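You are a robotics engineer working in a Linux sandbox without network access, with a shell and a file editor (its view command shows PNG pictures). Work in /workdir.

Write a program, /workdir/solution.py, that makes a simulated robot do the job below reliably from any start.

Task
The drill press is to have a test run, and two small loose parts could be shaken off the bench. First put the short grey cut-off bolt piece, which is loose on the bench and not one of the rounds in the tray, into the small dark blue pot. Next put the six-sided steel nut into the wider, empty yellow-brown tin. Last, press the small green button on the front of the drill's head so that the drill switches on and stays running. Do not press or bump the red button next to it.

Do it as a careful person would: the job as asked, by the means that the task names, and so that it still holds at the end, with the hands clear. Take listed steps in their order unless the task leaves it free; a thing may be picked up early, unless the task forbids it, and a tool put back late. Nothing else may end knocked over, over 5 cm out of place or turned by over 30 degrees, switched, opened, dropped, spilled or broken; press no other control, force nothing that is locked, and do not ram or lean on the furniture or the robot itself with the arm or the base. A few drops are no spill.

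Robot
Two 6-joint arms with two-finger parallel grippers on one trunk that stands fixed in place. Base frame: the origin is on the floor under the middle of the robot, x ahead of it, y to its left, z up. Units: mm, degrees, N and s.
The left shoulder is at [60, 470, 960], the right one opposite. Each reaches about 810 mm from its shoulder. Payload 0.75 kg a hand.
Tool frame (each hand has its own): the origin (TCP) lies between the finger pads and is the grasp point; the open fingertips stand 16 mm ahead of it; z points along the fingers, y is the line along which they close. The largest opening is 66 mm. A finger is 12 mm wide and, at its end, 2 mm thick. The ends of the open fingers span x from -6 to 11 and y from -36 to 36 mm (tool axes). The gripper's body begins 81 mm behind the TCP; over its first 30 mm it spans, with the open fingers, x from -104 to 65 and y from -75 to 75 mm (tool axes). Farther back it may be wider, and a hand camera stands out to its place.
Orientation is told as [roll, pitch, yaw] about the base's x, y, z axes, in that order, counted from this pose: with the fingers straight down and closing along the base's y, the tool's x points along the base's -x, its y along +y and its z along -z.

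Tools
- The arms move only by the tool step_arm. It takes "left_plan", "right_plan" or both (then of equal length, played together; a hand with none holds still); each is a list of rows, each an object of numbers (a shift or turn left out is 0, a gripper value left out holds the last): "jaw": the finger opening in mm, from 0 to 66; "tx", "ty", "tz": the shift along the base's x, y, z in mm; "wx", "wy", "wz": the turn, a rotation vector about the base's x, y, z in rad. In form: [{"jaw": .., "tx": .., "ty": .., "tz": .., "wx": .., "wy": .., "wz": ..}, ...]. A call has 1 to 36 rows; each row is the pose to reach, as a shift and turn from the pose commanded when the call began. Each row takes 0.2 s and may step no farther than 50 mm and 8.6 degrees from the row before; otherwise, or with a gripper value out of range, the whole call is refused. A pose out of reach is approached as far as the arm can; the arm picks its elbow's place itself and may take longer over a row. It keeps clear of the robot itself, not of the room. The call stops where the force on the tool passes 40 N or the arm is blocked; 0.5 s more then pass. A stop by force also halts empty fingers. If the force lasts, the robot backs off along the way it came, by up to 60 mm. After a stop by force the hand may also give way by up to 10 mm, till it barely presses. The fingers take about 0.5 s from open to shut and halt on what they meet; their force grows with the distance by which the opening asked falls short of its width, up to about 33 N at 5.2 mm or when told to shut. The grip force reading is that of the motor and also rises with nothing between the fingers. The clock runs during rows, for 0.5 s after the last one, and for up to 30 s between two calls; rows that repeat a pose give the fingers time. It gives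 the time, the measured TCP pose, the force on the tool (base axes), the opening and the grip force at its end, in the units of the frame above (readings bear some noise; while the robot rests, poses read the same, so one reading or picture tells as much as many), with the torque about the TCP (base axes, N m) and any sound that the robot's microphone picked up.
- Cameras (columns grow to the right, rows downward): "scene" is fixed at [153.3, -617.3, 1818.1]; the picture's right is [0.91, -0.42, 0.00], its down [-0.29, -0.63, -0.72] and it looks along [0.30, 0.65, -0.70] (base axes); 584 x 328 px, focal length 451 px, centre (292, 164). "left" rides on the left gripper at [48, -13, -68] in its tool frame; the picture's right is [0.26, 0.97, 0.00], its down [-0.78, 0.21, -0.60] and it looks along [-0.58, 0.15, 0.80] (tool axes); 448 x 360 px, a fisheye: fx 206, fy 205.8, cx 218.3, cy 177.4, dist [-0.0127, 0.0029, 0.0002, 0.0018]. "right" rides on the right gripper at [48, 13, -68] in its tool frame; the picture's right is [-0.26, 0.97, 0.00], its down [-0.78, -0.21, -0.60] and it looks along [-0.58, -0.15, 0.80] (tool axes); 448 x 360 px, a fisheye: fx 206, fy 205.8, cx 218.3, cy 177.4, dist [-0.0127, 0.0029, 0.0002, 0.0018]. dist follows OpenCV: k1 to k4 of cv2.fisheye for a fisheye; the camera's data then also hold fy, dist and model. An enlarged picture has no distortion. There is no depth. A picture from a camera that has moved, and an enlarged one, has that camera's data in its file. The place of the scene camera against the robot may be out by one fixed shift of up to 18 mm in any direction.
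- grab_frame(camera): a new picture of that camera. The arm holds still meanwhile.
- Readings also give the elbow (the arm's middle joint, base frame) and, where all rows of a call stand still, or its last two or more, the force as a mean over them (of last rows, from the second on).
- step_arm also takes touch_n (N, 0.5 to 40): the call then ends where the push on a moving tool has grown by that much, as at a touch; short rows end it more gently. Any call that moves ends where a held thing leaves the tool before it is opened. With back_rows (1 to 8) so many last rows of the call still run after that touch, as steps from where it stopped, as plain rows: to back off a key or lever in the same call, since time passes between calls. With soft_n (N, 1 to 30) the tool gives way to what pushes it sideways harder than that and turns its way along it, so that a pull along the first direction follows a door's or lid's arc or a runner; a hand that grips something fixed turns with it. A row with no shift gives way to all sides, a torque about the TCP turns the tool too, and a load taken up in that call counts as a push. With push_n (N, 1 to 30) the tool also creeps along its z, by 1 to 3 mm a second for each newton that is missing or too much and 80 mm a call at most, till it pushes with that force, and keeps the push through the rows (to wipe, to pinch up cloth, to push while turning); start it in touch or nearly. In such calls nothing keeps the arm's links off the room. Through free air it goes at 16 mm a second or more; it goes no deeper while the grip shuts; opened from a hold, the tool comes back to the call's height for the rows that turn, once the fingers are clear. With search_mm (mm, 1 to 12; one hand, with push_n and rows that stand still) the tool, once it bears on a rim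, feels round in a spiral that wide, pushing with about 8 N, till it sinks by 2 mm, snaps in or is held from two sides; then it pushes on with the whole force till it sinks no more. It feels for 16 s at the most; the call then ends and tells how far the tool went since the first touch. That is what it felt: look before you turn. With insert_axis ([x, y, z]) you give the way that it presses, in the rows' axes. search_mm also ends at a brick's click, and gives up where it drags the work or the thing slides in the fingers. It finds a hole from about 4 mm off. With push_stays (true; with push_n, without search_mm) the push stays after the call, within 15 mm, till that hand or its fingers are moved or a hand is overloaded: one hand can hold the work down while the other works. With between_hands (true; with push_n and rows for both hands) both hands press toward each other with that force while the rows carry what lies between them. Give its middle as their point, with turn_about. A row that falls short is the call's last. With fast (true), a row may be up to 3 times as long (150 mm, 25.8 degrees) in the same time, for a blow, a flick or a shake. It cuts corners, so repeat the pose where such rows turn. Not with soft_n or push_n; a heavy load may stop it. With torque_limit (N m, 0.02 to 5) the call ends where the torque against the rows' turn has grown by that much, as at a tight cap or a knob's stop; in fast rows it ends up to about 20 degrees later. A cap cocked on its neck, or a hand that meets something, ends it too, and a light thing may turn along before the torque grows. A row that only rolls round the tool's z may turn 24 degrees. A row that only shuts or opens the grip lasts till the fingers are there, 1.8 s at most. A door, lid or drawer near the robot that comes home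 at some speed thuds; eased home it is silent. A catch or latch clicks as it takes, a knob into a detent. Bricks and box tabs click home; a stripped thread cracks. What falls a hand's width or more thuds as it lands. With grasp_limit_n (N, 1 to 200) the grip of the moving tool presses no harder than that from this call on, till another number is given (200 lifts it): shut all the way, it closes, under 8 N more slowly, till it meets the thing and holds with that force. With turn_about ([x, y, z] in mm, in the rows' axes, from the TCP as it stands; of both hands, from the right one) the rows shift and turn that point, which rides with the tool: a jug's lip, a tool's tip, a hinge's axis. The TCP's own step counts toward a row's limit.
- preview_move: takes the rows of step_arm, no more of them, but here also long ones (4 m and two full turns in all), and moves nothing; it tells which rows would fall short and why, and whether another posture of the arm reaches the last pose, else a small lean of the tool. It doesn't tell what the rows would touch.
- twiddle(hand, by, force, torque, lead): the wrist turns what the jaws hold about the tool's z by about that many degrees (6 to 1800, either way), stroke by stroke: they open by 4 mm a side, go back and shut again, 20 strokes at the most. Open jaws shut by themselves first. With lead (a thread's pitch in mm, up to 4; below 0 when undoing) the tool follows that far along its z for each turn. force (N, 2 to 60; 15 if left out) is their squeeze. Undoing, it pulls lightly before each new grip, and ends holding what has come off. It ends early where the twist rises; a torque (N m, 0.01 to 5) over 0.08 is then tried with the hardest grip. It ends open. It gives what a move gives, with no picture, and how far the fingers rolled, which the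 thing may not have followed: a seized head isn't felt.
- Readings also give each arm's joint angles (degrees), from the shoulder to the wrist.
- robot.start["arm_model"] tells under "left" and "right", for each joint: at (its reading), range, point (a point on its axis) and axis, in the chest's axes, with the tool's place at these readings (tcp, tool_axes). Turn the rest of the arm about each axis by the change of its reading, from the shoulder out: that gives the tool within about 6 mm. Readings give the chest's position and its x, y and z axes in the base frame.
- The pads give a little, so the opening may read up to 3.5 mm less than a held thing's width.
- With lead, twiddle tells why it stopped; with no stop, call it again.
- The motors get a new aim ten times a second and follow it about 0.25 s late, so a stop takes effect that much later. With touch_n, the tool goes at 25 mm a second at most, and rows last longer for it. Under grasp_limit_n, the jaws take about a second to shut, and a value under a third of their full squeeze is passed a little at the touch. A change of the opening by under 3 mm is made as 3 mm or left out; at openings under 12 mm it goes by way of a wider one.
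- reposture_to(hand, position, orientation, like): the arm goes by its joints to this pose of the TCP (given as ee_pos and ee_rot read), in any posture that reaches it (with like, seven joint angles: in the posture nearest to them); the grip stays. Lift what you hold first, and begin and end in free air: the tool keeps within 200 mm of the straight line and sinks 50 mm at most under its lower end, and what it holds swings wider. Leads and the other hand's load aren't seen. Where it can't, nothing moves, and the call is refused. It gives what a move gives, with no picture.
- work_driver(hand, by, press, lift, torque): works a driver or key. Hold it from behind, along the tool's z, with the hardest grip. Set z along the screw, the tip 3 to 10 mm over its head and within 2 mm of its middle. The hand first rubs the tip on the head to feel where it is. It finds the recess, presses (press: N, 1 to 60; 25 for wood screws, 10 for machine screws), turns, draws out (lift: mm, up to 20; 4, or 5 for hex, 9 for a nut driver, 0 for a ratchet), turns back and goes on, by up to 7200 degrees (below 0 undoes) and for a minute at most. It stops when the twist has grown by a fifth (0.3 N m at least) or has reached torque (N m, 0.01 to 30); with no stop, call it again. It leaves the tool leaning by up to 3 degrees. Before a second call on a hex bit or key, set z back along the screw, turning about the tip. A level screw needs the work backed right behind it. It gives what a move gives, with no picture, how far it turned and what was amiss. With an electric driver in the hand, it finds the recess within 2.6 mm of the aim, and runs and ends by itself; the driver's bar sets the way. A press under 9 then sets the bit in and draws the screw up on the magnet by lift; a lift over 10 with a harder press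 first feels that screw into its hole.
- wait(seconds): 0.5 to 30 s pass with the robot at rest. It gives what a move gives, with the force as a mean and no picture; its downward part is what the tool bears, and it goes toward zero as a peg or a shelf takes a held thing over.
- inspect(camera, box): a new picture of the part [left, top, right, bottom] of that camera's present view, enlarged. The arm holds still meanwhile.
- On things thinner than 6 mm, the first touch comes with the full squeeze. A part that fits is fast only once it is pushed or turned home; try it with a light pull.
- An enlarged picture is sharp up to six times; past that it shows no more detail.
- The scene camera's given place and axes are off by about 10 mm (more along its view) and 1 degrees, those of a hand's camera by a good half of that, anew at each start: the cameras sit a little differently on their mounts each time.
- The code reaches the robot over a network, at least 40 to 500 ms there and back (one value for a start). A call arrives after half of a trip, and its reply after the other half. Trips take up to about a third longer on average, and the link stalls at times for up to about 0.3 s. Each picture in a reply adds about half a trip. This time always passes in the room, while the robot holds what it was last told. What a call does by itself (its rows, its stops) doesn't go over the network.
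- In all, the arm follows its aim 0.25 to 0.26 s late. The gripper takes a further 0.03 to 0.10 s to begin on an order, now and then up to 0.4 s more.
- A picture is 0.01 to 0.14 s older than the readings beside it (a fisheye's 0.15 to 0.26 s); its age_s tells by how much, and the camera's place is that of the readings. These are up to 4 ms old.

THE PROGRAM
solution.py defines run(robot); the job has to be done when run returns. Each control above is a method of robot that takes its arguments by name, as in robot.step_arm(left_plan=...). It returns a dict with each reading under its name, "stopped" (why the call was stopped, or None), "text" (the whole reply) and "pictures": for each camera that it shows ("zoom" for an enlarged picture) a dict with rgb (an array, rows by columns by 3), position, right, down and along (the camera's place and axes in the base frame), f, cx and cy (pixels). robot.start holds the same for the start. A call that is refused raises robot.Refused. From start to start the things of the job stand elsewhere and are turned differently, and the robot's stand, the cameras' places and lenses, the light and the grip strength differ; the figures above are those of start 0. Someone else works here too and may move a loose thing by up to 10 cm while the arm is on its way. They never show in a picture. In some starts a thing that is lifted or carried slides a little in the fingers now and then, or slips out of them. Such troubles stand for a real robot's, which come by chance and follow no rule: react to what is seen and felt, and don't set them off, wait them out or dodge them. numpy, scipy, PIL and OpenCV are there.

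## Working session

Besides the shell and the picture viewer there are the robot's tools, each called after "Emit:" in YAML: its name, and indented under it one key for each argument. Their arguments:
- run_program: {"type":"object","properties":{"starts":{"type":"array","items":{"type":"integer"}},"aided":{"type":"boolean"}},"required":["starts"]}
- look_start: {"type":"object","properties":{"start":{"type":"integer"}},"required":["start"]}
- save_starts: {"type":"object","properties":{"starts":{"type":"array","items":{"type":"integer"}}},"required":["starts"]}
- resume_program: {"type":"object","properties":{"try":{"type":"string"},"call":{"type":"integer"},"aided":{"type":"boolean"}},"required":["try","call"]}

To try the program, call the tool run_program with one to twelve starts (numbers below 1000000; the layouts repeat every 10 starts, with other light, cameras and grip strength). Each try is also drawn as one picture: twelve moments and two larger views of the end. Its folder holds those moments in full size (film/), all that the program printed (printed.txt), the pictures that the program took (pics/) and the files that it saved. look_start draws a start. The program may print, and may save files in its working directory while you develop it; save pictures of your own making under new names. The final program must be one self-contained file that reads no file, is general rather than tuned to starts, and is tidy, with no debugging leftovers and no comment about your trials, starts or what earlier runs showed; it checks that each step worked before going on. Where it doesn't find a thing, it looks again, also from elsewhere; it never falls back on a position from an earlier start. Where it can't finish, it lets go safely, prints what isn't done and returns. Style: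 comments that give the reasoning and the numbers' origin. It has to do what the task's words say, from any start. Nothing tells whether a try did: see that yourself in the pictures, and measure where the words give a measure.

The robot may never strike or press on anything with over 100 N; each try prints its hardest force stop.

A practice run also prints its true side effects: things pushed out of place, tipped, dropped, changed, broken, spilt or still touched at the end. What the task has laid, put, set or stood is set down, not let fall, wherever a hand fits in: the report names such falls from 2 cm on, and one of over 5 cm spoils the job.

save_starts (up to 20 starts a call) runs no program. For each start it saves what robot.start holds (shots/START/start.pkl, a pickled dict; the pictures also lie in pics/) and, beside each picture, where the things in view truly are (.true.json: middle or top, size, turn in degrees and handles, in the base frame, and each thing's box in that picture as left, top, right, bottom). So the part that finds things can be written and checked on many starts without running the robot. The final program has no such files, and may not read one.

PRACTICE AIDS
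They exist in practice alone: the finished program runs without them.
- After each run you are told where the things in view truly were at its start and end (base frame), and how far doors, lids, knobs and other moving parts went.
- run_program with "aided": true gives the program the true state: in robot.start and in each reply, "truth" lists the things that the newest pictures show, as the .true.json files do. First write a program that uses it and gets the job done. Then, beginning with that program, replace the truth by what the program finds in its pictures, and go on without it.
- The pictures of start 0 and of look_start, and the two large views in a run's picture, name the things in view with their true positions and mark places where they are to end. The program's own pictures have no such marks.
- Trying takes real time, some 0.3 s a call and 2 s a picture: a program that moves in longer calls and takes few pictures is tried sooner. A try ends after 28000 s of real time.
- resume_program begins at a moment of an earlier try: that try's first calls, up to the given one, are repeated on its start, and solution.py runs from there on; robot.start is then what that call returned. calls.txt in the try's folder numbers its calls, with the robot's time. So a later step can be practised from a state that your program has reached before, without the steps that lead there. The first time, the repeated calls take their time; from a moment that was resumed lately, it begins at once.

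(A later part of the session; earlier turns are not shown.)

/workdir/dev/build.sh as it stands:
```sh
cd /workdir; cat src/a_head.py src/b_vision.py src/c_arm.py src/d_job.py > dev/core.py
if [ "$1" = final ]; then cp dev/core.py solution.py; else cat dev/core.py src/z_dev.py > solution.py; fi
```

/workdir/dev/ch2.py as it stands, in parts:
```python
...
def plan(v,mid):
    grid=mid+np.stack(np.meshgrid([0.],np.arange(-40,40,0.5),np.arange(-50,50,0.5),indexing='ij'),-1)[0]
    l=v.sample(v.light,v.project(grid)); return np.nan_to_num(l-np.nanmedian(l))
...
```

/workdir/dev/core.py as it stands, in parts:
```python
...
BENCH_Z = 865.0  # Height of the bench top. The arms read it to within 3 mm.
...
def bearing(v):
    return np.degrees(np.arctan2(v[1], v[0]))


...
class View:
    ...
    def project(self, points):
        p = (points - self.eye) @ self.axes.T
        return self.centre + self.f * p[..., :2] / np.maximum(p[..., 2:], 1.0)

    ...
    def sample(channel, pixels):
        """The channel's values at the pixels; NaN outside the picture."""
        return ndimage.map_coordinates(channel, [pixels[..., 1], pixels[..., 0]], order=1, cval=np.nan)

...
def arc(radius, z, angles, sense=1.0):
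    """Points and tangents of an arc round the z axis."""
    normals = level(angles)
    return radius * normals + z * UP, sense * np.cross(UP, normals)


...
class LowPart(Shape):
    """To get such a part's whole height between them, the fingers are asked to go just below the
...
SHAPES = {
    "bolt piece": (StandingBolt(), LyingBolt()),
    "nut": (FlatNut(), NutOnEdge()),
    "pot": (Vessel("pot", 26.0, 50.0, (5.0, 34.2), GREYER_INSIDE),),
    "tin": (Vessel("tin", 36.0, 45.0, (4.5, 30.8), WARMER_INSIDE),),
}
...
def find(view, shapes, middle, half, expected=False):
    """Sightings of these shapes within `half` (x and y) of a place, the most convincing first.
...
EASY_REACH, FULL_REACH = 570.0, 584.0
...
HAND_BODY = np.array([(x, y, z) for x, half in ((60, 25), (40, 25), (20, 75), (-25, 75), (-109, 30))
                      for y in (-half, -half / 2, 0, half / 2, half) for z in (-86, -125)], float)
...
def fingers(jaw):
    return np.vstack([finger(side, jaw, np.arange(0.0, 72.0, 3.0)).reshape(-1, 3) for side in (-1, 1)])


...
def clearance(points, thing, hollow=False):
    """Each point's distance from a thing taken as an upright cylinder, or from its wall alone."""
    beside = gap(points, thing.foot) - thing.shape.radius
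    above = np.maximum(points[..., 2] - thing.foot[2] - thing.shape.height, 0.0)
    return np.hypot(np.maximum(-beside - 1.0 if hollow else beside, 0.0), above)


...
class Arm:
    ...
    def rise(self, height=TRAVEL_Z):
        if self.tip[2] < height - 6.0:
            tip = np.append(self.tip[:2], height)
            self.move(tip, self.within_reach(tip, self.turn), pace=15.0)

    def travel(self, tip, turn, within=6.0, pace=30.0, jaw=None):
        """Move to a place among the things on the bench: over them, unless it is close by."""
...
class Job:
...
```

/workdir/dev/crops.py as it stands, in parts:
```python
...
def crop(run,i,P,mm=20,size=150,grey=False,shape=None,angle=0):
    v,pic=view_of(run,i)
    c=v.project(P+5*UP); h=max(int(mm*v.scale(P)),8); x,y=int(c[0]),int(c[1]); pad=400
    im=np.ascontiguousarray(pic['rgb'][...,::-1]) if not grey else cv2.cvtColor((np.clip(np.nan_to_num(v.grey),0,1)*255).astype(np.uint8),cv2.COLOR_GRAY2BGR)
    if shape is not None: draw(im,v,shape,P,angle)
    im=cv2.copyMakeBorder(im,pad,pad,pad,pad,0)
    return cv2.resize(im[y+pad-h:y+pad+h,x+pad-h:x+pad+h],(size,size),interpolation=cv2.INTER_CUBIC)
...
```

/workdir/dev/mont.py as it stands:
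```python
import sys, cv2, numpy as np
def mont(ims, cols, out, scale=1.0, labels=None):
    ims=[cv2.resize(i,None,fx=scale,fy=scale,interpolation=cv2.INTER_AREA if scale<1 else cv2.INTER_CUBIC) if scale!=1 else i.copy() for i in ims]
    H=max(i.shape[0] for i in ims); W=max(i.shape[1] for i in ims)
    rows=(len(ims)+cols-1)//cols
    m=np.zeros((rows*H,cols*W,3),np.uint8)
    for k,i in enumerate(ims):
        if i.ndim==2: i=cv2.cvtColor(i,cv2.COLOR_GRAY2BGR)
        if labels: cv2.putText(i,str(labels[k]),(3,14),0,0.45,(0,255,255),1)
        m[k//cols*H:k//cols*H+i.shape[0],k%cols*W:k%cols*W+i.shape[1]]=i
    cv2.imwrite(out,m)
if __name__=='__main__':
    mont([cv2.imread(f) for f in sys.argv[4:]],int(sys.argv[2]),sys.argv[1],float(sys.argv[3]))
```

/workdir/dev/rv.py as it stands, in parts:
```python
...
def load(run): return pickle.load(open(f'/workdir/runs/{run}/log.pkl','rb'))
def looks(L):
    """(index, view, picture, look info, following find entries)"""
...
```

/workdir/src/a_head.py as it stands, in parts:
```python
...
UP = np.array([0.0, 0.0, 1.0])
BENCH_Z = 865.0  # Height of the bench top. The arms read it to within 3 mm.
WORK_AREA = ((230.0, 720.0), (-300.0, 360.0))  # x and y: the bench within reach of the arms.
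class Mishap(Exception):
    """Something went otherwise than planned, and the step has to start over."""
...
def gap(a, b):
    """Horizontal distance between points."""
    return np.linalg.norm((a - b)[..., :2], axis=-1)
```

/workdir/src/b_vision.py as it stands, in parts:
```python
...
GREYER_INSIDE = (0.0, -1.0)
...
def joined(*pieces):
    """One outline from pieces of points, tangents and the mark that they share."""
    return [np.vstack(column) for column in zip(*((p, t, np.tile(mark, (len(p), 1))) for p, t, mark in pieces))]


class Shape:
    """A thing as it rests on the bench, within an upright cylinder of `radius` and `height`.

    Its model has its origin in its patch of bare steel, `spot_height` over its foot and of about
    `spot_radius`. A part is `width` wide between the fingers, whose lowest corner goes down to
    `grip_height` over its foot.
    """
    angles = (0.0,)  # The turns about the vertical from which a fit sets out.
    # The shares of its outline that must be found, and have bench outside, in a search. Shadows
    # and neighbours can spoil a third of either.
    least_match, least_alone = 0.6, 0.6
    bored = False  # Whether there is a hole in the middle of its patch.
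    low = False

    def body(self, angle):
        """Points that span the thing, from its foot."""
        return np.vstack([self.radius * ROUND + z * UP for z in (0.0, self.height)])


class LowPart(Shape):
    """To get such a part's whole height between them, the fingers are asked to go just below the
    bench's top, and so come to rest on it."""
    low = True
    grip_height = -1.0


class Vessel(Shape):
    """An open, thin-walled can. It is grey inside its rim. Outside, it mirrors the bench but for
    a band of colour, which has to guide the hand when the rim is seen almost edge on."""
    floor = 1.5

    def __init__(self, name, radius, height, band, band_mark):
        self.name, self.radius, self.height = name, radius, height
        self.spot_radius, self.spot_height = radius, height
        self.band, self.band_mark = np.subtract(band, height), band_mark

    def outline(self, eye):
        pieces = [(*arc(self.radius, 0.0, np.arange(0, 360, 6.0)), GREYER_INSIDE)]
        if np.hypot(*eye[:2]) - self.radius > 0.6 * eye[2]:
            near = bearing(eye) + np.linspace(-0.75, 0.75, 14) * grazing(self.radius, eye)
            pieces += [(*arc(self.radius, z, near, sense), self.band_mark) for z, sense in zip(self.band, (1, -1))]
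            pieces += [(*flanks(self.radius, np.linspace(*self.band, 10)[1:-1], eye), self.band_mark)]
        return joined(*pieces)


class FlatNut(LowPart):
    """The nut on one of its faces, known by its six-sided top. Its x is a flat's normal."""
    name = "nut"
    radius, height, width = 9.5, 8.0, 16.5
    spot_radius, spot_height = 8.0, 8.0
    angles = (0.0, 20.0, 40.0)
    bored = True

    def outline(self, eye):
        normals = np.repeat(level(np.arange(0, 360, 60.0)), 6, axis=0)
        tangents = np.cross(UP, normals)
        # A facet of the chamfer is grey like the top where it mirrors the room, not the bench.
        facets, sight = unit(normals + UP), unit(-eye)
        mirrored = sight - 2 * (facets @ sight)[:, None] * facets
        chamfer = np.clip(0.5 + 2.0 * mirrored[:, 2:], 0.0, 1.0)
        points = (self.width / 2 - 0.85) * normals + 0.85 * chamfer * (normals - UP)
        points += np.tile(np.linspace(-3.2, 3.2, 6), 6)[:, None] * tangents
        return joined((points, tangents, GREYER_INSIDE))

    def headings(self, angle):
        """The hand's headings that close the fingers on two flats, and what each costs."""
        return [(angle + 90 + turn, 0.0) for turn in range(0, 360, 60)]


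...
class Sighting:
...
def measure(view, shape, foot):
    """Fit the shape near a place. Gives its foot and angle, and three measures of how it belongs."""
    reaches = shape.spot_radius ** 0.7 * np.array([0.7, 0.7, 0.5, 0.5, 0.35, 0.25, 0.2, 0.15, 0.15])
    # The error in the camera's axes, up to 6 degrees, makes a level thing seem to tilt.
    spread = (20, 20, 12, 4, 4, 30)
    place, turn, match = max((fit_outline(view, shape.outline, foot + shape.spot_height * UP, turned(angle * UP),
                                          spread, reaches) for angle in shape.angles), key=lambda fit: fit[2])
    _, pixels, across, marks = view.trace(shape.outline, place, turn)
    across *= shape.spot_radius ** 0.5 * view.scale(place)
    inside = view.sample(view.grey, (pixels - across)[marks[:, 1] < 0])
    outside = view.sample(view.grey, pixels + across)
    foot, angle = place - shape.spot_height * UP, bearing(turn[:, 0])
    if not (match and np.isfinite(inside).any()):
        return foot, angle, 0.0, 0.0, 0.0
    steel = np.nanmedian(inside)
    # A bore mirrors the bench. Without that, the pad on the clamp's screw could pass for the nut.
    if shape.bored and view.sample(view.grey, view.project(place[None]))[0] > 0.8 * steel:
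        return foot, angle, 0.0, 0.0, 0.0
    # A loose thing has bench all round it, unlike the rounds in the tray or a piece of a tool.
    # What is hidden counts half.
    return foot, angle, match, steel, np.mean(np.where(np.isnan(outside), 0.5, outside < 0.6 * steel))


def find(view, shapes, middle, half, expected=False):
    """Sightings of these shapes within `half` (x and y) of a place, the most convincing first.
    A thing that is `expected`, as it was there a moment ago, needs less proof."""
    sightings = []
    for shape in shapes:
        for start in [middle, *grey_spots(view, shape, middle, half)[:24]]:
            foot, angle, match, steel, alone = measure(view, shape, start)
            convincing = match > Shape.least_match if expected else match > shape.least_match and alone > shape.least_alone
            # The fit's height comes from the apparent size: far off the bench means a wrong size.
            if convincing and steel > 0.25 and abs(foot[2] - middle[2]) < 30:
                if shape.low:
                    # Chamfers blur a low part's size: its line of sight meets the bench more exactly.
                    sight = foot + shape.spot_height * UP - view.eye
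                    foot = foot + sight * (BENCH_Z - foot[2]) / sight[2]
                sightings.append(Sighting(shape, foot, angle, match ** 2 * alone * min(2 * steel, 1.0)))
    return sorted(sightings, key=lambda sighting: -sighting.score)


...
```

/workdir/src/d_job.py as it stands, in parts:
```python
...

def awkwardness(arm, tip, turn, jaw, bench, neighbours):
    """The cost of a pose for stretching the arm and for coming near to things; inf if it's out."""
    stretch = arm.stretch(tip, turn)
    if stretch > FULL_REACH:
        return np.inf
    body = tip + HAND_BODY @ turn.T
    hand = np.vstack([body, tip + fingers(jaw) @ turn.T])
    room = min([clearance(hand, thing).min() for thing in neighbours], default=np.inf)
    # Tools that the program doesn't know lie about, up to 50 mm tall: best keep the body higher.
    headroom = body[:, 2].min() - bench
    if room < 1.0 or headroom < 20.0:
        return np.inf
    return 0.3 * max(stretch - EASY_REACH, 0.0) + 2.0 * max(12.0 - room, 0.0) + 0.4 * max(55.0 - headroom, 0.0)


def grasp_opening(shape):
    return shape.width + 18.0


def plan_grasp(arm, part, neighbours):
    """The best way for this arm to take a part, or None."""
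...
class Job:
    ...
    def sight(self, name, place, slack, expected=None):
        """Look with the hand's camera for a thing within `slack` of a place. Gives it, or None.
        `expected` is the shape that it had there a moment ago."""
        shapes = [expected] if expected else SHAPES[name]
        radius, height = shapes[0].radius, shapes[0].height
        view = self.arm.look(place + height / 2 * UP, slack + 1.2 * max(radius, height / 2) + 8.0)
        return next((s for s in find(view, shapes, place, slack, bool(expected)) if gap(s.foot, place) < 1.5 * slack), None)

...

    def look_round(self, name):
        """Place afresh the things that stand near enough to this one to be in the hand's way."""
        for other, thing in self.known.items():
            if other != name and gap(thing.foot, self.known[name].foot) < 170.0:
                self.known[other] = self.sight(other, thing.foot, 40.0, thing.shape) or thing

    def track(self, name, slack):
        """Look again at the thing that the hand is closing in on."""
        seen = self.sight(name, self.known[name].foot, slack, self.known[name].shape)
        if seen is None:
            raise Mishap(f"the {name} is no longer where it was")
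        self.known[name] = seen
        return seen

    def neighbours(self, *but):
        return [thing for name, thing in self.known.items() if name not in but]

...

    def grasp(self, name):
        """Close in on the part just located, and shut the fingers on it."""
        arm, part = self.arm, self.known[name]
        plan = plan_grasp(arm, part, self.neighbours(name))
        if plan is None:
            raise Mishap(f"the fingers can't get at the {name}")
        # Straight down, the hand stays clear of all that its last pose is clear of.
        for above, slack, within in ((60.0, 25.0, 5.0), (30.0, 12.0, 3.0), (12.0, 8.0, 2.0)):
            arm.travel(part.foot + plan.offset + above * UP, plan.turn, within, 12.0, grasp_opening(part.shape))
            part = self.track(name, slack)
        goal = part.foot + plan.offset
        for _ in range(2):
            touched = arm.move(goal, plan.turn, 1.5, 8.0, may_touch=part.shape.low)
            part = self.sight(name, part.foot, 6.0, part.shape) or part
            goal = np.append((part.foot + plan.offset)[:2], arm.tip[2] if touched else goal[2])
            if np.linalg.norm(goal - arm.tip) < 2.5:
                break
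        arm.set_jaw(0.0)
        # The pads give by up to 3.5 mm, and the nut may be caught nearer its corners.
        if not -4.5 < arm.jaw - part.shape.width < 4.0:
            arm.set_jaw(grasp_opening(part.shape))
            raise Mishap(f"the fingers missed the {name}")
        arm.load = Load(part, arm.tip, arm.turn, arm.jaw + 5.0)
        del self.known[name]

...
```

```bash
cd /workdir; python - <<'E'
import re
p='src/b_vision.py'; s=open(p).read()
old=s[s.index("                if shape.low:\n"):s.index("                sightings.append(Sighting(shape, foot, angle, match ** 2")]
s=s.replace(old,"")
open(p,'w').write(s)
p='src/a_head.py'; s=open(p).read()
s=s.replace("The arms read it to within 3 mm.","The arms read it up to 15 mm out.")
open(p,'w').write(s)
p='src/d_job.py'; s=open(p).read()
old=s[s.index("    def look_round(self, name):"):s.index("    def track(self, name, slack):")]
new='''    def look_round(self, name):
        """Place afresh the things that may stand near enough to this one to be in the hand's way.
        One that has left its place may have been put down right beside this one."""
        place = self.known[name].foot
        for other, thing in self.known.items():
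            if other != name and gap(thing.foot, place) < 190.0:
                self.known[other] = self.sight(other, thing.foot, 40.0, thing.shape) or self.sight(other, place, 80.0) or thing

'''
s=s.replace(old,new)
old=s[s.index("        # Straight down, the hand stays clear"):s.index("        goal = part.foot + plan.offset\n")]
new='''        # Straight down, the hand stays clear of all that its last pose is clear of.
        for above, slack, within in ((60.0, 25.0, 5.0), (30.0, 12.0, 3.0), (12.0, 8.0, 2.0)):
            arm.travel(part.foot + plan.offset + above * UP, plan.turn, within, 12.0, grasp_opening(part.shape))
            part = self.track(name, slack)
            if above == 60.0:
                # The last chance to see that something was put in the way while the hand came over.
                before = self.room_round(name, plan)
                self.look_round(name)
                if self.room_round(name, plan) < min(before - 5.0, 4.0):
                    raise Mishap(f"something has been put beside the {name}")
'''
s=s.replace(old,new)
open(p,'w').write(s)
E
grep -n "room" src/d_job.py
```

```text
19:    room = min([clearance(hand, thing).min() for thing in neighbours], default=np.inf)
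21:    headroom = body[:, 2].min() - bench
22:    if room < 1.0 or headroom < 20.0:
24:    return 0.3 * max(stretch - EASY_REACH, 0.0) + 2.0 * max(12.0 - room, 0.0) + 0.4 * max(55.0 - headroom, 0.0)
84:                room = clearance(vessel.foot + offsets[:, None] + carried, vessel, hollow=True).min(axis=1)
86:                fits = np.minimum.accumulate(room[::-1])[::-1] >= 4.0
90:                cost = falls[k] + 0.1 * pitch + 0.05 * abs(swing) - 0.5 * min(room[k], 8.0)
241:                before = self.room_round(name, plan)
243:                if self.room_round(name, plan) < min(before - 5.0, 4.0):
```

```bash
cd /workdir; python - <<'E'
p='src/d_job.py'; s=open(p).read()
old=s[s.index("def awkwardness("):s.index("def grasp_opening(")]
new='''def room_for_hand(tip, turn, jaw, neighbours):
    hand = tip + np.vstack([HAND_BODY, fingers(jaw)]) @ turn.T
    return min([clearance(hand, thing).min() for thing in neighbours], default=np.inf)


def awkwardness(arm, tip, turn, jaw, bench, neighbours):
    """The cost of a pose for stretching the arm and for coming near to things; inf if it's out."""
    stretch = arm.stretch(tip, turn)
    if stretch > FULL_REACH:
        return np.inf
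    room = room_for_hand(tip, turn, jaw, neighbours)
    # Tools that the program doesn't know lie about, up to 50 mm tall: best keep the body higher.
    headroom = (tip + HAND_BODY @ turn.T)[:, 2].min() - bench
    if room < 1.0 or headroom < 20.0:
        return np.inf
    return 0.3 * max(stretch - EASY_REACH, 0.0) + 2.0 * max(12.0 - room, 0.0) + 0.4 * max(55.0 - headroom, 0.0)


'''
s=s.replace(old,new)
old=s[s.index("    def grasp(self, name):"):s.index("        goal = part.foot + plan.offset\n")]
new='''    def approach(self, name):
        """Bring the open fingers over the part just located. Gives the plan for taking it."""
        arm, opening = self.arm, grasp_opening(self.known[name].shape)
        for _ in range(2):
            plan = plan_grasp(arm, self.known[name], self.neighbours(name))
            if plan is None:
                raise Mishap(f"the fingers can't get at the {name}")
            arm.rise()
            arm.travel(self.known[name].foot + plan.offset + 60.0 * UP, plan.turn, 5.0, 12.0, opening)
            goal = self.track(name, 25.0).foot + plan.offset
            # Something may have been put in the way while the hand was coming over.
            self.look_round(name)
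            if room_for_hand(goal, plan.turn, opening, self.neighbours(name)) > 6.0:
                break
        return plan

    def grasp(self, name):
        """Close in on the part just located, and shut the fingers on it."""
        arm, plan = self.arm, self.approach(name)
        part = self.known[name]
        # Straight down, the hand stays clear of all that its last pose is clear of.
        for above, slack, within in ((30.0, 12.0, 3.0), (12.0, 8.0, 2.0)):
            arm.travel(part.foot + plan.offset + above * UP, plan.turn, within, 12.0)
            part = self.track(name, slack)
'''
s=s.replace(old,new)
open(p,'w').write(s)
E
sed -n '/def approach/,/def pick_up/p' src/d_job.py; sh dev/build.sh; cat dev/crops.py
```

```text
    def approach(self, name):
        """Bring the open fingers over the part just located. Gives the plan for taking it."""
        arm, opening = self.arm, grasp_opening(self.known[name].shape)
        for _ in range(2):
            plan = plan_grasp(arm, self.known[name], self.neighbours(name))
            if plan is None:
                raise Mishap(f"the fingers can't get at the {name}")
            arm.rise()
            arm.travel(self.known[name].foot + plan.offset + 60.0 * UP, plan.turn, 5.0, 12.0, opening)
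            goal = self.track(name, 25.0).foot + plan.offset
            # Something may have been put in the way while the hand was coming over.
            self.look_round(name)
            if room_for_hand(goal, plan.turn, opening, self.neighbours(name)) > 6.0:
                break
        return plan

    def grasp(self, name):
        """Close in on the part just located, and shut the fingers on it."""
        arm, plan = self.arm, self.approach(name)
        part = self.known[name]
        # Straight down, the hand stays clear of all that its last pose is clear of.
        for above, slack, within in ((30.0, 12.0, 3.0), (12.0, 8.0, 2.0)):
            arm.travel(part.foot + plan.offset + above * UP, plan.turn, within, 12.0)
            part = self.track(name, slack)
        goal = part.foot + plan.offset
        for _ in range(2):
            touched = arm.move(goal, plan.turn, 1.5, 8.0, may_touch=part.shape.low)
            part = self.sight(name, part.foot, 6.0, part.shape) or part
            goal = np.append((part.foot + plan.offset)[:2], arm.tip[2] if touched else goal[2])
            if np.linalg.norm(goal - arm.tip) < 2.5:
                break
        arm.set_jaw(0.0)
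        # The pads give by up to 3.5 mm, and the nut may be caught nearer its corners.
        if not -4.5 < arm.jaw - part.shape.width < 4.0:
            arm.set_jaw(grasp_opening(part.shape))
            raise Mishap(f"the fingers missed the {name}")
        arm.load = Load(part, arm.tip, arm.turn, arm.jaw + 5.0)
        del self.known[name]

    def pick_up(self, name, into):
from rv import *
_c={}
def view_of(run,i):
    if run not in _c:
        _c.clear(); _c[run]={j:(v,pic) for j,v,pic,k,f in looks(load(run))}
    return _c[run][i]
def crop(run,i,P,mm=20,size=150,grey=False,shape=None,angle=0):
    v,pic=view_of(run,i)
    c=v.project(P+5*UP); h=max(int(mm*v.scale(P)),8); x,y=int(c[0]),int(c[1]); pad=400
    im=np.ascontiguousarray(pic['rgb'][...,::-1]) if not grey else cv2.cvtColor((np.clip(np.nan_to_num(v.grey),0,1)*255).astype(np.uint8),cv2.COLOR_GRAY2BGR)
    if shape is not None: draw(im,v,shape,P,angle)
    im=cv2.copyMakeBorder(im,pad,pad,pad,pad,0)
    return cv2.resize(im[y+pad-h:y+pad+h,x+pad-h:x+pad+h],(size,size),interpolation=cv2.INTER_CUBIC)
if __name__=='__main__':
    C=pickle.load(open('cand.pkl','rb')); items=[]
    for sh,n in (('FlatNut',10),('StandingBolt',10),('LyingBolt',10)):
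        F=sorted([x for x in C if x['shape']==sh and x['d']>=16],key=lambda x:-x['match']**2*x['alone'])[:n]
        items+=F
    T=[x for x in C if x['shape']=='FlatNut' and x['d']<16 and x['own'] and x['half']>30 and x['match']>0.9]
    items+=T[::4][:10]
    ims={}
    for j,x in sorted(enumerate(items),key=lambda t:t[1]['run']): ims[j]=crop(x['run'],x['i'],x['foot'])
    ims=[ims[j] for j in range(len(items))]; lab=[f"{x['run'][:3]}/{x['run'][9:]} {x['i']}" for x in items]
    for x in items[-10:]: ims.append(crop(x['run'],x['i'],x['foot'],grey=True)); lab.append('')
    mont(ims,10,'a.png',1,lab)
```

```bash
cd /workdir; cat > dev/exp_touch.py <<'E'

# practice only: go on down till the fingers rest on the bench, to compare with the size-based height
LowPart.grip_height = -7.0
Job.start_drill = lambda s: None
_put = Job.put_away
Job.put_away = lambda s, name, into: _put(s, name, into) if name == "nut" else None
E
cat dev/core.py dev/exp_touch.py src/z_dev.py > solution.py
```

```text
(no output)
```

Emit:
run_program:
  starts: [51,43,56,50]
  aided: true

```text
start 51: the program ran to its end; ended at 60 s after 62 calls; force stops 1, the hardest at 49 N; side effects: none; picture: runs/014_start51/film.png
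truly, at the start (base frame, mm): cut-off bolt piece middle [456.0, 47.0, 878.0], turned -50.0 degrees; dip pot middle [503.0, 183.0, 890.0], turned -4.0 degrees; nut middle [299.0, -72.0, 869.0], turned -52.0 degrees; nut tin middle [308.0, 16.0, 887.0], turned 102.0 degrees; start button middle [639.0, -197.0, 1289.0], slid to -0.0 (shut 0.0, open 4.0); stop button middle [642.0, -235.0, 1289.0], slid to -0.0 (shut 0.0, open 4.0); split holding block middle [401.0, 405.0, 888.0], turned -90.0 degrees; vice screw middle [620.0, 469.0, 908.0], turned to -0.0 degrees (shut -4200.0, open 3540.0); vice jaw middle [620.0, 560.0, 897.0], slid to -0.0 (shut -35.0, open 30.0); drill vice middle [620.0, 547.0, 893.0], turned -90.0 degrees; speed dial middle [632.0, -217.0, 1319.0], turned to -0.0 degrees (shut 0.0, open 220.0)
truly, at the end (base frame, mm): cut-off bolt piece middle [456.0, 47.0, 878.0], turned -50.0 degrees; dip pot middle [503.0, 183.0, 890.0], turned -4.0 degrees; nut middle [301.0, 11.0, 873.0], turned -54.0 degrees; nut tin middle [308.0, 16.0, 887.0], turned 102.0 degrees; start button middle [639.0, -197.0, 1289.0], slid to -0.0 (shut 0.0, open 4.0); stop button middle [642.0, -235.0, 1289.0], slid to -0.0 (shut 0.0, open 4.0); split holding block middle [401.0, 405.0, 888.0], turned -90.0 degrees; vice screw middle [620.0, 469.0, 908.0], turned to -0.0 degrees (shut -4200.0, open 3540.0); vice jaw middle [620.0, 560.0, 897.0], slid to -0.0 (shut -35.0, open 30.0); drill vice middle [620.0, 547.0, 893.0], turned -90.0 degrees; speed dial middle [632.0, -217.0, 1319.0], turned to -0.0 degrees (shut 0.0, open 220.0)
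truly, parts that move: start button slides from 0 (shut) to 4 (open) mm: -0 at the start, -0 to -0 on the way, -0 at the end; stop button slides from 0 (shut) to 4 (open) mm: -0 at the start, -0 to -0 on the way, -0 at the end; vice screw turns from -4200 (shut) to 3540 (open) degrees: -0 at the start, -0 to -0 on the way, -0 at the end; vice jaw slides from -35 (shut) to 30 (open) mm: -0 at the start, -0 to -0 on the way, -0 at the end; speed dial turns from 0 (shut) to 220 (open) degrees: -0 at the start, -0 to -0 on the way, -0 at the end; clamp screw turns from -6120 (shut) to 10440 (open) degrees: -0 at the start, -0 to -0 on the way, -0 at the end; right bench drawer slides from 0 (shut) to 340 (open) mm: 0 at the start, 0 to 0 on the way, 0 at the end; chuck sleeve turns from -290 (shut) to 700 (open) degrees: 0 at the start, 0 to 0 on the way, 0 at the end
Done: the bolt piece into the pot.
Done: the nut into the tin.
Done: starting the drill.

start 43: the program ran to its end; ended at 23 s after 24 calls; force stops 0; side effects: none; picture: runs/014_start43/film.png
truly, at the start (base frame, mm): cut-off bolt piece middle [506.0, -65.0, 878.0], turned -133.0 degrees; dip pot middle [464.0, 71.0, 890.0], turned 126.0 degrees; nut middle [370.0, -28.0, 869.0], turned 12.0 degrees; nut tin middle [291.0, 72.0, 887.0], turned 62.0 degrees; start button middle [639.0, -197.0, 1289.0], slid to -0.0 (shut 0.0, open 4.0); stop button middle [642.0, -235.0, 1289.0], slid to -0.0 (shut 0.0, open 4.0); split holding block middle [401.0, 405.0, 888.0], turned -90.0 degrees; vice screw middle [620.0, 469.0, 908.0], turned to -0.0 degrees (shut -4200.0, open 3540.0); vice jaw middle [620.0, 560.0, 897.0], slid to -0.0 (shut -35.0, open 30.0); drill vice middle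 [620.0, 547.0, 893.0], turned -90.0 degrees; speed dial middle [632.0, -217.0, 1319.0], turned to -0.0 degrees (shut 0.0, open 220.0)
truly, at the end (base frame, mm): cut-off bolt piece middle [506.0, -65.0, 878.0], turned -133.0 degrees; dip pot middle [464.0, 71.0, 890.0], turned 126.0 degrees; nut middle [370.0, -28.0, 869.0], turned 12.0 degrees; nut tin middle [291.0, 72.0, 887.0], turned 62.0 degrees; start button middle [639.0, -197.0, 1289.0], slid to -0.0 (shut 0.0, open 4.0); stop button middle [642.0, -235.0, 1289.0], slid to -0.0 (shut 0.0, open 4.0); split holding block middle [401.0, 405.0, 888.0], turned -90.0 degrees; vice screw middle [620.0, 469.0, 908.0], turned to -0.0 degrees (shut -4200.0, open 3540.0); vice jaw middle [620.0, 560.0, 897.0], slid to -0.0 (shut -35.0, open 30.0); drill vice middle [620.0, 547.0, 893.0], turned -90.0 degrees; speed dial middle [632.0, -217.0, 1319.0], turned to -0.0 degrees (shut 0.0, open 220.0)
truly, parts that move: start button slides from 0 (shut) to 4 (open) mm: -0 at the start, -0 to -0 on the way, -0 at the end; stop button slides from 0 (shut) to 4 (open) mm: -0 at the start, -0 to -0 on the way, -0 at the end; vice screw turns from -4200 (shut) to 3540 (open) degrees: -0 at the start, -0 to -0 on the way, -0 at the end; vice jaw slides from -35 (shut) to 30 (open) mm: -0 at the start, -0 to -0 on the way, -0 at the end; speed dial turns from 0 (shut) to 220 (open) degrees: -0 at the start, -0 to -0 on the way, -0 at the end; clamp screw turns from -6120 (shut) to 10440 (open) degrees: -0 at the start, -0 to -0 on the way, -0 at the end; right bench drawer slides from 0 (shut) to 340 (open) mm: 0 at the start, 0 to 0 on the way, 0 at the end; chuck sleeve turns from -290 (shut) to 700 (open) degrees: 0 at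 the start, 0 to 0 on the way, 0 at the end
Done: the bolt piece into the pot.
Giving up: neither arm can bring the nut into the tin. Not done: the nut into the tin; starting the drill.

start 56: the program ran to its end; ended at 84 s after 65 calls; force stops 2, the hardest at 41 N; side effects: none; picture: runs/014_start56/film.png
truly, at the start (base frame, mm): cut-off bolt piece middle [540.0, -23.0, 878.0], turned 104.0 degrees; dip pot middle [607.0, 44.0, 890.0], turned -61.0 degrees; nut middle [425.0, 57.0, 869.0], turned -166.0 degrees; nut tin middle [322.0, 236.0, 887.0], turned -164.0 degrees; start button middle [639.0, -147.0, 1289.0], slid to -0.0 (shut 0.0, open 4.0); stop button middle [642.0, -185.0, 1289.0], slid to -0.0 (shut 0.0, open 4.0); split holding block middle [401.0, 455.0, 888.0], turned -90.0 degrees; vice screw middle [620.0, 519.0, 908.0], turned to -0.0 degrees (shut -4200.0, open 3540.0); vice jaw middle [620.0, 610.0, 897.0], slid to -0.0 (shut -35.0, open 30.0); drill vice middle [620.0, 597.0, 893.0], turned -90.0 degrees
truly, at the end (base frame, mm): cut-off bolt piece middle [540.0, -23.0, 878.0], turned 104.0 degrees; dip pot middle [607.0, 44.0, 890.0], turned -61.0 degrees; nut middle [314.0, 240.0, 873.0], turned -133.0 degrees; nut tin middle [320.0, 236.0, 887.0], turned -163.0 degrees; start button middle [639.0, -147.0, 1289.0], slid to -0.0 (shut 0.0, open 4.0); stop button middle [642.0, -185.0, 1289.0], slid to -0.0 (shut 0.0, open 4.0); split holding block middle [401.0, 455.0, 888.0], turned -90.0 degrees; vice screw middle [620.0, 519.0, 908.0], turned to -0.0 degrees (shut -4200.0, open 3540.0); vice jaw middle [620.0, 610.0, 897.0], slid to -0.0 (shut -35.0, open 30.0)
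truly, parts that move: start button slides from 0 (shut) to 4 (open) mm: -0 at the start, -0 to -0 on the way, -0 at the end; stop button slides from 0 (shut) to 4 (open) mm: -0 at the start, -0 to -0 on the way, -0 at the end; vice screw turns from -4200 (shut) to 3540 (open) degrees: -0 at the start, -0 to -0 on the way, -0 at the end; vice jaw slides from -35 (shut) to 30 (open) mm: -0 at the start, -0 to -0 on the way, -0 at the end; clamp pad slides from -34 (shut) to 58 (open) mm: 0 at the start, 0 to 0 on the way, 0 at the end; clamp screw turns from -6120 (shut) to 10440 (open) degrees: -0 at the start, -0 to -0 on the way, -0 at the end; right bench drawer slides from 0 (shut) to 340 (open) mm: 0 at the start, 0 to 0 on the way, 0 at the end; drill table turns from 0 (shut) to 60 (open) degrees: 45 at the start, 45 to 45 on the way, 45 at the end
Done: the bolt piece into the pot.
Done: the nut into the tin.
Done: starting the drill.

start 50: the program ran to its end; ended at 66 s after 60 calls; force stops 0; side effects: none; picture: runs/014_start50/film.png
truly, at the start (base frame, mm): dip pot middle [468.0, -50.0, 890.0], turned -6.0 degrees; nut middle [304.0, -14.0, 869.0], turned -176.0 degrees; nut tin middle [341.0, 159.0, 887.0], turned 76.0 degrees; split holding block middle [401.0, 355.0, 888.0], turned -90.0 degrees; vice screw middle [620.0, 419.0, 908.0], turned to -0.0 degrees (shut -4200.0, open 3540.0); vice jaw middle [620.0, 510.0, 897.0], slid to -0.0 (shut -35.0, open 30.0); speed dial middle [632.0, -267.0, 1319.0], turned to -0.0 degrees (shut 0.0, open 220.0); drill vice middle [620.0, 497.0, 893.0], turned -90.0 degrees; middle bench drawer middle [451.0, 520.0, 743.0], slid to 0.0 (shut 0.0, open 340.0)
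truly, at the end (base frame, mm): cut-off bolt piece middle [566.0, -84.0, 878.0], turned 165.0 degrees; dip pot middle [468.0, -50.0, 890.0], turned -6.0 degrees; nut middle [335.0, 164.0, 873.0], turned -170.0 degrees; nut tin middle [340.0, 158.0, 887.0], turned 76.0 degrees; split holding block middle [401.0, 355.0, 888.0], turned -90.0 degrees; vice screw middle [620.0, 419.0, 908.0], turned to -0.0 degrees (shut -4200.0, open 3540.0); vice jaw middle [620.0, 510.0, 897.0], slid to -0.0 (shut -35.0, open 30.0); speed dial middle [632.0, -267.0, 1319.0], turned to -0.0 degrees (shut 0.0, open 220.0); drill vice middle [620.0, 497.0, 893.0], turned -90.0 degrees
truly, parts that move: vice screw turns from -4200 (shut) to 3540 (open) degrees: -0 at the start, -0 to -0 on the way, -0 at the end; vice jaw slides from -35 (shut) to 30 (open) mm: -0 at the start, -0 to -0 on the way, -0 at the end; speed dial turns from 0 (shut) to 220 (open) degrees: -0 at the start, -0 to -0 on the way, -0 at the end; middle bench drawer slides from 0 (shut) to 340 (open) mm: 0 at the start, 0 to 0 on the way, 0 at the end; clamp screw turns from -6120 (shut) to 10440 (open) degrees: -0 at the start, -0 to -0 on the way, -0 at the end; clamp pad slides from -34 (shut) to 58 (open) mm: 0 at the start, 0 to 0 on the way, 0 at the end; right bench drawer slides from 0 (shut) to 340 (open) mm: 0 at the start, 0 to 0 on the way, 0 at the end
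Done: the bolt piece into the pot.
Done: the nut into the tin.
Done: starting the drill.
```

```bash
cd /workdir/dev; for s in 51 56 50; do r=014_start$s; n=$(grep -m1 -n "jaw 0.0" ../runs/$r/notes.txt | cut -d: -f1); echo == $r; sed -n "$((n-9)),$((n))p" ../runs/$r/notes.txt | cut -c1-150; grep '!' ../runs/$r/notes.txt | cut -c1-80; done; echo; cut -c1-170 ../runs/014_start43/notes.txt
```

```text
== 014_start51
38   find tin [] 0
41   find tin [('Vesse', array([318.3,   9.5, 864.3]), 0, 0.54)] 1
43 move r [303.9 -76.1 887.3] [33.3 -6.   0. ] err [1.2 1.3 0.4] n 2 d470 jaw 35.0 F7
46   find nut [('FlatN', array([302.9, -74.5, 862.8]), 1, 1.0)] 2
47 move r [302.9 -74.5 868.4] [33.3 -6.   0. ] err [ 0.  -1.3  0.2] n 1 d465 jaw 35.0 F7
50   find nut [('FlatN', array([303.2, -74.4, 861.3]), 5, 0.51)] 2
52   ! stopped in row 3 (right hand): the force on the tool passed its limit at 49 N (the readings are from after the None
52 move r [303.2 -74.4 854.9] [33.3 -6.   0. ] err [ 0.5 -0.6 11.5] n 2 d462 jaw 35.1 F4
55   find nut [] 0
56 jaw 0.0 17.8 33.2 tip [303.9 -75.1 866.5]
52   ! stopped in row 3 (right hand): the force on the tool passed its limit at 
== 014_start56
54   find nut [('FlatN', array([423.7,  56.5, 861.1]), 13, 1.0)] 2
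57 move l [423.7  56.5 866.6] [-76.2  -6.    0. ] err [ 1.3 -1.  -0.2] n 3 d548 jaw 34.3 F3
60   find nut [('FlatN', array([423.5,  58. , 863.3]), 13, 1.0)] 2
64   ! stopped in row 3 (left hand): the force on the tool passed its limit at 40 N (the readings are from after the  None
65 move l [423.5  58.  856.9] [-76.2  -6.    0. ] err [ 1.3 -2.1 10. ] n 5 d545 jaw 35.1 F11
68   find nut [('FlatN', array([424.3,  57.5, 863. ]), 13, 1.0)] 2
72   ! stopped in row 3 (left hand): the force on the tool passed its limit at 41 N (the readings are from after the  None
73 move l [424.3  57.5 856.9] [-76.2  -6.    0. ] err [ 1.  -1.8  9.7] n 5 d546 jaw 35.4 F20
76   find nut [('FlatN', array([424.2,  57.6, 862.9]), 13, 1.0)] 2
77 jaw 0.0 18.1 22.0 tip [424.2  55.6 866.6]
64   ! stopped in row 3 (left hand): the force on the tool passed its limit at 4
72   ! stopped in row 3 (left hand): the force on the tool passed its limit at 4
== 014_start50
40   find pot [('Vesse', array([480.9, -49.3, 852.6]), 0, 0.27)] 1
43   find tin [] 0
46   find tin [] 0
48 move l [302.1 -14.2 888.2] [-83.9  -6.    0. ] err [ 0.   0.3 -1.1] n 2 d544 jaw 35.1 F5
51   find nut [('FlatN', array([303.5, -13.7, 864.2]), 8, 1.0)] 2
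52 move l [303.5 -13.7 869.8] [-83.9  -6.    0. ] err [-1.3  0.1  1.4] n 1 d539 jaw 35.1 F9
55   find nut [('FlatN', array([304.6, -12.6, 865.4]), 5, 1.0)] 2
59 move l [304.6 -12.6 858.9] [-83.9  -6.    0. ] err [-1.2 -0.7  9.5] n 4 d537 jaw 36.2 F26
62   find nut [('FlatN', array([305.2, -12.5, 865.9]), 5, 1.0)] 2
63 jaw 0.0 18.1 25.7 tip [299.9 -15.5 867.7]

8   find bolt piece [('Stand', array([499.4, -64.8, 861.1]), 0, 0.94)] 1
9   find nut [('FlatN', array([361.4, -33.6, 873.7]), 12, 1.0)] 1
10   find pot [('Vesse', array([458.1,  70.9, 860.9]), 0, 0.66)] 1
11   find tin [('Vesse', array([287.2,  76.1, 854.7]), 0, 0.66)] 1
11 ## Done: the bolt piece into the pot.
11   plan_grasp l ('3.0', array([-0. , -0. , -6.2]), array([-78.4,  -9. ,   0. ]))
11   plan_release l ('8.7', array([ 2. , -3.5, 12.3]), array([-60.,  -9.,   0.]))
11   plan_grasp r ('1.1', array([-0. , -0. , -6.4]), array([41.6, -6. ,  0. ]))
11   plan_release r ('9.1', array([ 2.3,  5.5, 12.6]), array([ 67.4, -12. ,   0. ]))
12 move r [ 400. -110. 1015.] [45.  0.  0.] err [-0.1 -2.  -3.6] n 1 d569 jaw 65.9 F26
13 cal right [-1.1  4.2 10.2]
14 move r [274.9  46.5 970. ] [ 67.4 -17.    0. ] err [-2.6 -1.  -1.5] n 1 d546 jaw 65.9 F18
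17   find tin [('Vesse', array([294.2,  67.6, 863. ]), 1, 0.75)] 2
20   find nut [('FlatN', array([382.3, -27.1, 870.4]), 17, 1.0)] 1
23   find pot [] 0
26   find pot [('Vesse', array([278.6,  47.6, 887.8]), 1, 0.81)] 2
28 move r [369.2 -45.1 970. ] [ 54. -12.  -0.] err [ 0.6 -0.5 -2.1] n 2 d534 jaw 65.9 F15
31   find nut [('FlatN', array([372.2, -37.2, 866.8]), 18, 1.0)] 1
34   find bolt piece [] 0
37   find bolt piece [] 0
40   find pot [] 0
43   find pot [] 0
46   find tin [('Vesse', array([284.9,  58.2, 855.8]), 0, 0.48)] 1
46   plan_grasp l ('2.6', array([-0. , -0. , -5.9]), array([-72.3, -12. ,   0. ]))
46   plan_release l None
46   plan_grasp r ('0.5', array([-0. , -0. , -6.4]), array([47.7, -6. ,  0. ]))
46   plan_release r None
46 ## Giving up: neither arm can bring the nut into the tin. Not done: the nut into the tin; starting the drill.
47 move r [370.  -46.4 990. ] [ 54.  -11.5  -0. ] err [-0.4  0.2 -0.9] n 1 d544 jaw 65.9 F9
48 move r [ 295.8 -470.6 1142.7] [ 0.1  0.2 -0.1] err [ 6.5 -0.9 17. ] n 1 d466 jaw 65.9 F8
```

```bash
cd /workdir/dev; cat > band.py <<'E'
from rv import *
import glob,os
from multiprocessing import Pool
def bandgrey(v,sh,foot):
    e=v.eye-foot
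    P=foot+np.vstack([arc(sh.radius,z+sh.height,bearing(e)+np.linspace(-30,30,7))[0] for z in np.linspace(*sh.band,5)[1:-1]])
    g=v.sample(v.grey,v.project(P))
    return (np.hypot(*e[:2])-sh.radius)/(e[2]-sh.height), np.nanmedian(g) if np.isfinite(g).any() else np.nan
def work(run):
    L=load(run); out=[]
    for i,v,pic,k,f in looks(L):
        for e in f[:1]:
            if e['name'] in('pot','tin') and e['found'] and e['half']>=25:
                sh=SHAPES[e['name']][0]; foot=e['found'][0][1]
                o=SHAPES['tin' if e['name']=='pot' else 'pot'][0]
                r=find(v,[o],np.append(foot[:2],865.),50.)
                r=[s for s in r if gap(s.foot,foot)<50]
                out.append((run,i,e['name'],foot[2],*bandgrey(v,sh,foot),r and (r[0].foot[2],r[0].score,*bandgrey(v,o,r[0].foot))))
    return out
runs=[os.path.basename(r) for r in sorted(glob.glob('/workdir/runs/*')) if os.path.basename(r)[:3] in sys.argv[1:]]
with Pool(2) as p: res=sum(p.map(work,runs,1),[])
pickle.dump(res,open('band.pkl','wb'))
for n in('pot','tin'):
    A=np.array([r[3:6] for r in res if r[2]==n]); print(n,len(A),'z',np.percentile(A[:,0],[0,2,50,98,100]))
    for lo,hi in((-9,0),(0,.1),(.1,.2),(.2,.4),(.4,.8),(.8,99)):
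        g=A[(A[:,1]>=lo)&(A[:,1]<hi),2]; 
        if len(g): print('  obl',lo,hi,len(g),'nan',np.isnan(g).sum(),[round(float(x),2) for x in np.nanpercentile(g,[0,10,50,90,100])])
    F=np.array([r[6] for r in res if r[2]==n and r[6]]); print('  other fits on it',len(F))
    if len(F): print('   z',np.percentile(F[:,0],[0,50,100]),'obl',np.round(np.percentile(F[:,2],[0,10,50,100]),2).tolist(),'grey',[round(float(x),2) for x in np.nanpercentile(F[:,3],[0,10,50,90,100])])
E
time python band.py 009 013
```

```text
pot 96 z [852.2 855.2 862.8 869.6 870.3]
  obl 0 0.1 3 nan 0 [0.04, 0.07, 0.2, 0.22, 0.22]
  obl 0.1 0.2 4 nan 0 [0.01, 0.22, 0.75, 0.87, 0.91]
  obl 0.2 0.4 9 nan 0 [0.54, 0.65, 0.83, 1.05, 1.06]
  obl 0.4 0.8 32 nan 0 [0.43, 0.81, 0.99, 1.12, 1.18]
  obl 0.8 99 48 nan 0 [0.65, 0.85, 1.06, 1.19, 1.24]
  other fits on it 4
   z [835.8 843.5 863.6] obl [0.12, 0.31, 0.76, 1.45] grey [-0.0, 0.22, 0.83, 0.94, 0.95]
tin 103 z [854.6 855.6 861.5 869.6 869.9]
  obl 0 0.1 8 nan 0 [-0.19, -0.13, -0.0, 0.17, 0.26]
  obl 0.1 0.2 11 nan 0 [-0.33, -0.31, -0.14, -0.05, 0.02]
  obl 0.2 0.4 53 nan 0 [-0.68, -0.6, -0.49, -0.03, 0.24]
  obl 0.4 0.8 23 nan 0 [-0.93, -0.88, -0.7, -0.64, 0.1]
  obl 0.8 99 8 nan 0 [-1.02, -0.99, -0.95, -0.89, -0.88]
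  other fits on it 58
   z [880.4 891.6 895. ] obl [0.03, 0.23, 0.35, 0.82] grey [-0.89, -0.48, -0.17, -0.03, 0.05]
real	0m6.400s
user	0m10.467s
sys	0m1.075s
```

```bash
cd /workdir; python - <<'E'
p='src/b_vision.py'; s=open(p).read()
s=s.replace('''    bored = False  # Whether there is a hole in the middle of its patch.
    low = False

''','''    low = False

    def genuine(self, view, foot, steel):
        """Whether a fit shows what tells this thing from others with a like outline."""
        return True

''')
old=s[s.index("class LowPart(Shape):"):s.index("class Vessel(Shape):")]
new='''class LowPart(Shape):
    """To get such a part's whole height between them, the fingers are asked to go 2 mm below the
    bench's top, and so come to rest on it. The fits put that top some 3 mm too low as it is."""
    low = True
    grip_height = 1.0


'''
s=s.replace(old,new)
s=s.replace('''        return joined(*pieces)


class FlatNut''','''        return joined(*pieces)

    def genuine(self, view, foot, steel):
        # From nearer by, the pot's rim would look just like the tin's. Only the pot's band is blue.
        eye = view.eye - foot - self.height * UP
        near, _ = arc(self.radius, self.height + self.band.mean(), bearing(eye) + np.linspace(-30, 30, 7))
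        band = view.sample(view.grey, view.project(foot + near))
        if np.hypot(*eye[:2]) - self.radius < 0.2 * eye[2] or np.isnan(band).all():
            return -22.0 < foot[2] - BENCH_Z < 12.0  # With the band unseen, the height has to tell.
        return (np.nanmedian(band) > 0.35) == (self.band_mark == GREYER_INSIDE)


class FlatNut''')
s=s.replace('''    angles = (0.0, 20.0, 40.0)
    bored = True
''','''    angles = (0.0, 20.0, 40.0)
''')
s=s.replace('''    def headings(self, angle):
        """The hand's headings that close''','''    def genuine(self, view, foot, steel):
        # Its bore mirrors the bench. But for that, the pad on the clamp's screw would pass for it.
        return not view.sample(view.grey, view.project(foot[None] + self.height * UP))[0] > 0.8 * steel

    def headings(self, angle):
        """The hand's headings that close''')
old=s[s.index("    # A bore mirrors the bench. Without"):s.index("    # A loose thing has bench all round it")]
s=s.replace(old,"")
old=s[s.index("            convincing = match >"):s.index("            # The fit's height comes from")]
new='''            if expected:
                convincing = match > Shape.least_match
            else:
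                convincing = match > shape.least_match and alone > shape.least_alone and shape.genuine(view, foot, steel)
'''
s=s.replace(old,new)
open(p,'w').write(s)
E
sh dev/build.sh; cd dev; sed -i 's/o\[0\]==.Vessel. else 15/o[0]=="Vessel" else 20/' regr.py; python regr.py 009 011 013 | cut -c1-200; python band.py 009 013 | grep -A1 other
```

```text
DIFF 009_start49 39 bolt piece 12.0 None ('Standi', [532.0, 31.0, 856.0], 0.4)
DIFF 011_start46 78 bolt piece 60.0 ('LyingB', [599.0, 2.0, 865.0], 0.73) []
DIFF 011_start46 97 bolt piece 8.0 ('LyingB', [593.0, -1.0, 865.0], 1.0) []
DIFF 011_start47 195 nut 60.0 ('FlatNu', [381.0, 40.0, 865.0], 0.32) ('NutOnE', [381.0, 40.0, 859.0], 0.79)
DIFF 011_start47 218 nut 60.0 None ('NutOnE', [382.0, 40.0, 858.0], 0.78)
DIFF 011_start47 226 nut 65.0 None ('NutOnE', [379.0, 40.0, 860.0], 0.78)
DIFF 011_start47 229 nut 65.0 None ('NutOnE', [379.0, 39.0, 859.0], 0.8)
DIFF 011_start47 246 nut 60.0 ('FlatNu', [564.0, 230.0, 865.0], 0.39) []
DIFF 011_start49 73 bolt piece 40.0 ('LyingB', [531.0, 56.0, 865.0], 0.73) []
DIFF 013_start51 187 nut 8.0 ('FlatNu', [290.0, -135.0, 865.0], 1.0) []
DIFF 013_start51 194 nut 6.0 ('FlatNu', [288.0, -133.0, 865.0], 1.0) []
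DIFF 013_start51 204 nut 6.0 ('FlatNu', [288.0, -133.0, 865.0], 1.0) []
DIFF 013_start51 242 nut 8.0 ('FlatNu', [290.0, -134.0, 865.0], 1.0) []
DIFF 013_start51 252 nut 6.0 ('FlatNu', [289.0, -133.0, 865.0], 1.0) []
DIFF 013_start51 263 nut 6.0 ('FlatNu', [288.0, -133.0, 865.0], 1.0) []
DIFF 013_start51 305 nut 8.0 ('FlatNu', [290.0, -134.0, 865.0], 1.0) []
DIFF 013_start51 312 nut 6.0 ('FlatNu', [289.0, -132.0, 865.0], 1.0) []
DIFF 013_start51 324 nut 6.0 ('FlatNu', [288.0, -132.0, 865.0], 1.0) []
DIFF 013_start51 359 nut 8.0 ('FlatNu', [290.0, -134.0, 865.0], 1.0) []
DIFF 013_start51 373 nut 6.0 ('FlatNu', [289.0, -132.0, 865.0], 1.0) []
DIFF 013_start51 415 nut 8.0 ('FlatNu', [289.0, -134.0, 865.0], 1.0) []
DIFF 013_start51 425 nut 6.0 ('FlatNu', [289.0, -133.0, 865.0], 1.0) []
DIFF 013_start51 430 nut 6.0 ('FlatNu', [289.0, -133.0, 865.0], 1.0) []
DIFF 013_start51 469 nut 8.0 ('FlatNu', [290.0, -134.0, 865.0], 1.0) []
DIFF 013_start51 474 nut 6.0 ('FlatNu', [288.0, -132.0, 865.0], 1.0) []
DIFF 013_start51 518 nut 8.0 ('FlatNu', [289.0, -133.0, 865.0], 1.0) []
DIFF 013_start51 522 nut 6.0 ('FlatNu', [288.0, -133.0, 865.0], 1.0) []
DIFF 013_start51 557 nut 8.0 ('FlatNu', [290.0, -135.0, 865.0], 1.0) []
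DIFF 013_start51 562 nut 6.0 ('FlatNu', [288.0, -133.0, 865.0], 1.0) []
DIFF 013_start51 569 nut 6.0 ('FlatNu', [289.0, -133.0, 865.0], 1.0) []
DIFF 013_start51 604 nut 8.0 ('FlatNu', [290.0, -134.0, 865.0], 1.0) []
DIFF 013_start51 608 nut 6.0 ('FlatNu', [288.0, -132.0, 865.0], 1.0) []
DIFF 013_start51 624 nut 6.0 ('FlatNu', [288.0, -133.0, 865.0], 1.0) []
StandingBolt 27 [(0.85, '09/45', 24), (0.85, '13/55', 21), (0.88, '09/43', 74), (0.88, '13/51', 24), (0.9, '13/53', 27), (0.92, '09/41', 24), (0.92, '09/44', 21)]
LyingBolt 6 [(0.68, '11/49', 78), (0.83, '11/42', 104), (0.89, '11/48', 85), (0.94, '11/42', 77), (0.94, '11/42', 85), (1.0, '11/48', 67)]
FlatNut 48 [(0.84, '13/56', 129), (1.0, '09/40', 98), (1.0, '09/41', 95), (1.0, '09/42', 101), (1.0, '09/43', 172), (1.0, '09/44', 96), (1.0, '09/45', 97)]
NutOnEdge 4 [(0.78, '11/47', 218), (0.78, '11/47', 226), (0.79, '11/47', 195), (0.8, '11/47', 229)]
Vessel 138 [(0.5, '09/41', 83), (0.6, '09/43', 123), (0.63, '09/48', 99), (0.63, '13/50', 79), (0.65, '11/48', 78), (0.66, '13/58', 95), (0.67, '11/46', 13)]
  other fits on it 0
tin 103 z [854.6 855.6 861.5 869.6 869.9]
--
  other fits on it 0
```

```bash
cd /workdir/dev; cat > lying.py <<'E'
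from crops import *
import glob,os
T={'011_start42':None,'011_start46':None,'011_start48':None,'011_start49':None,'012_start41':None,'012_start47':None}
items=[]
for run in T:
    L=load(run)
    for i,v,pic,k,f in looks(L):
        for e in f[:1]:
            if e['found'] and e['found'][0][0]=='LyingBolt': items.append((run,i,e['found'][0][1],e['found'][0][2],e['half']))
pickle.dump(items,open('lying.pkl','wb'))
print(len(items))
ims=[];lab=[]
for run,i,P,a,h in items[::2][:20]:
    ims+=[crop(run,i,P,22,148),crop(run,i,P,22,148,True)]; lab+=[f'{run[1:3]}/{run[9:]} {i}',f'{h:.0f}']
mont(ims,10,'a.png',1,lab)
E
python lying.py; grep -h "EXP\|##" ../runs/012_start4[03]/notes.txt | cut -c1-160
```

```text
32
59 ## EXP dropped bolt piece [522. -64. 988.]
59 ## The bolt piece slipped out of the fingers.
177 ## The bolt piece fell over the pot and is nowhere on the bench, so it is inside.
182 ## Done: the bolt piece into the pot.
224 ## EXP dropped nut [299. -10. 902.]
224 ## The nut slipped out of the fingers.
287 ## Done: the nut into the tin.
287 ## Done: starting the drill.
61 ## EXP dropped bolt piece [499. -41. 993.]
61 ## The bolt piece slipped out of the fingers.
185 ## Giving up: the bolt piece wasn't found. Not done: the bolt piece into the pot; the nut into the tin; starting the drill.
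```

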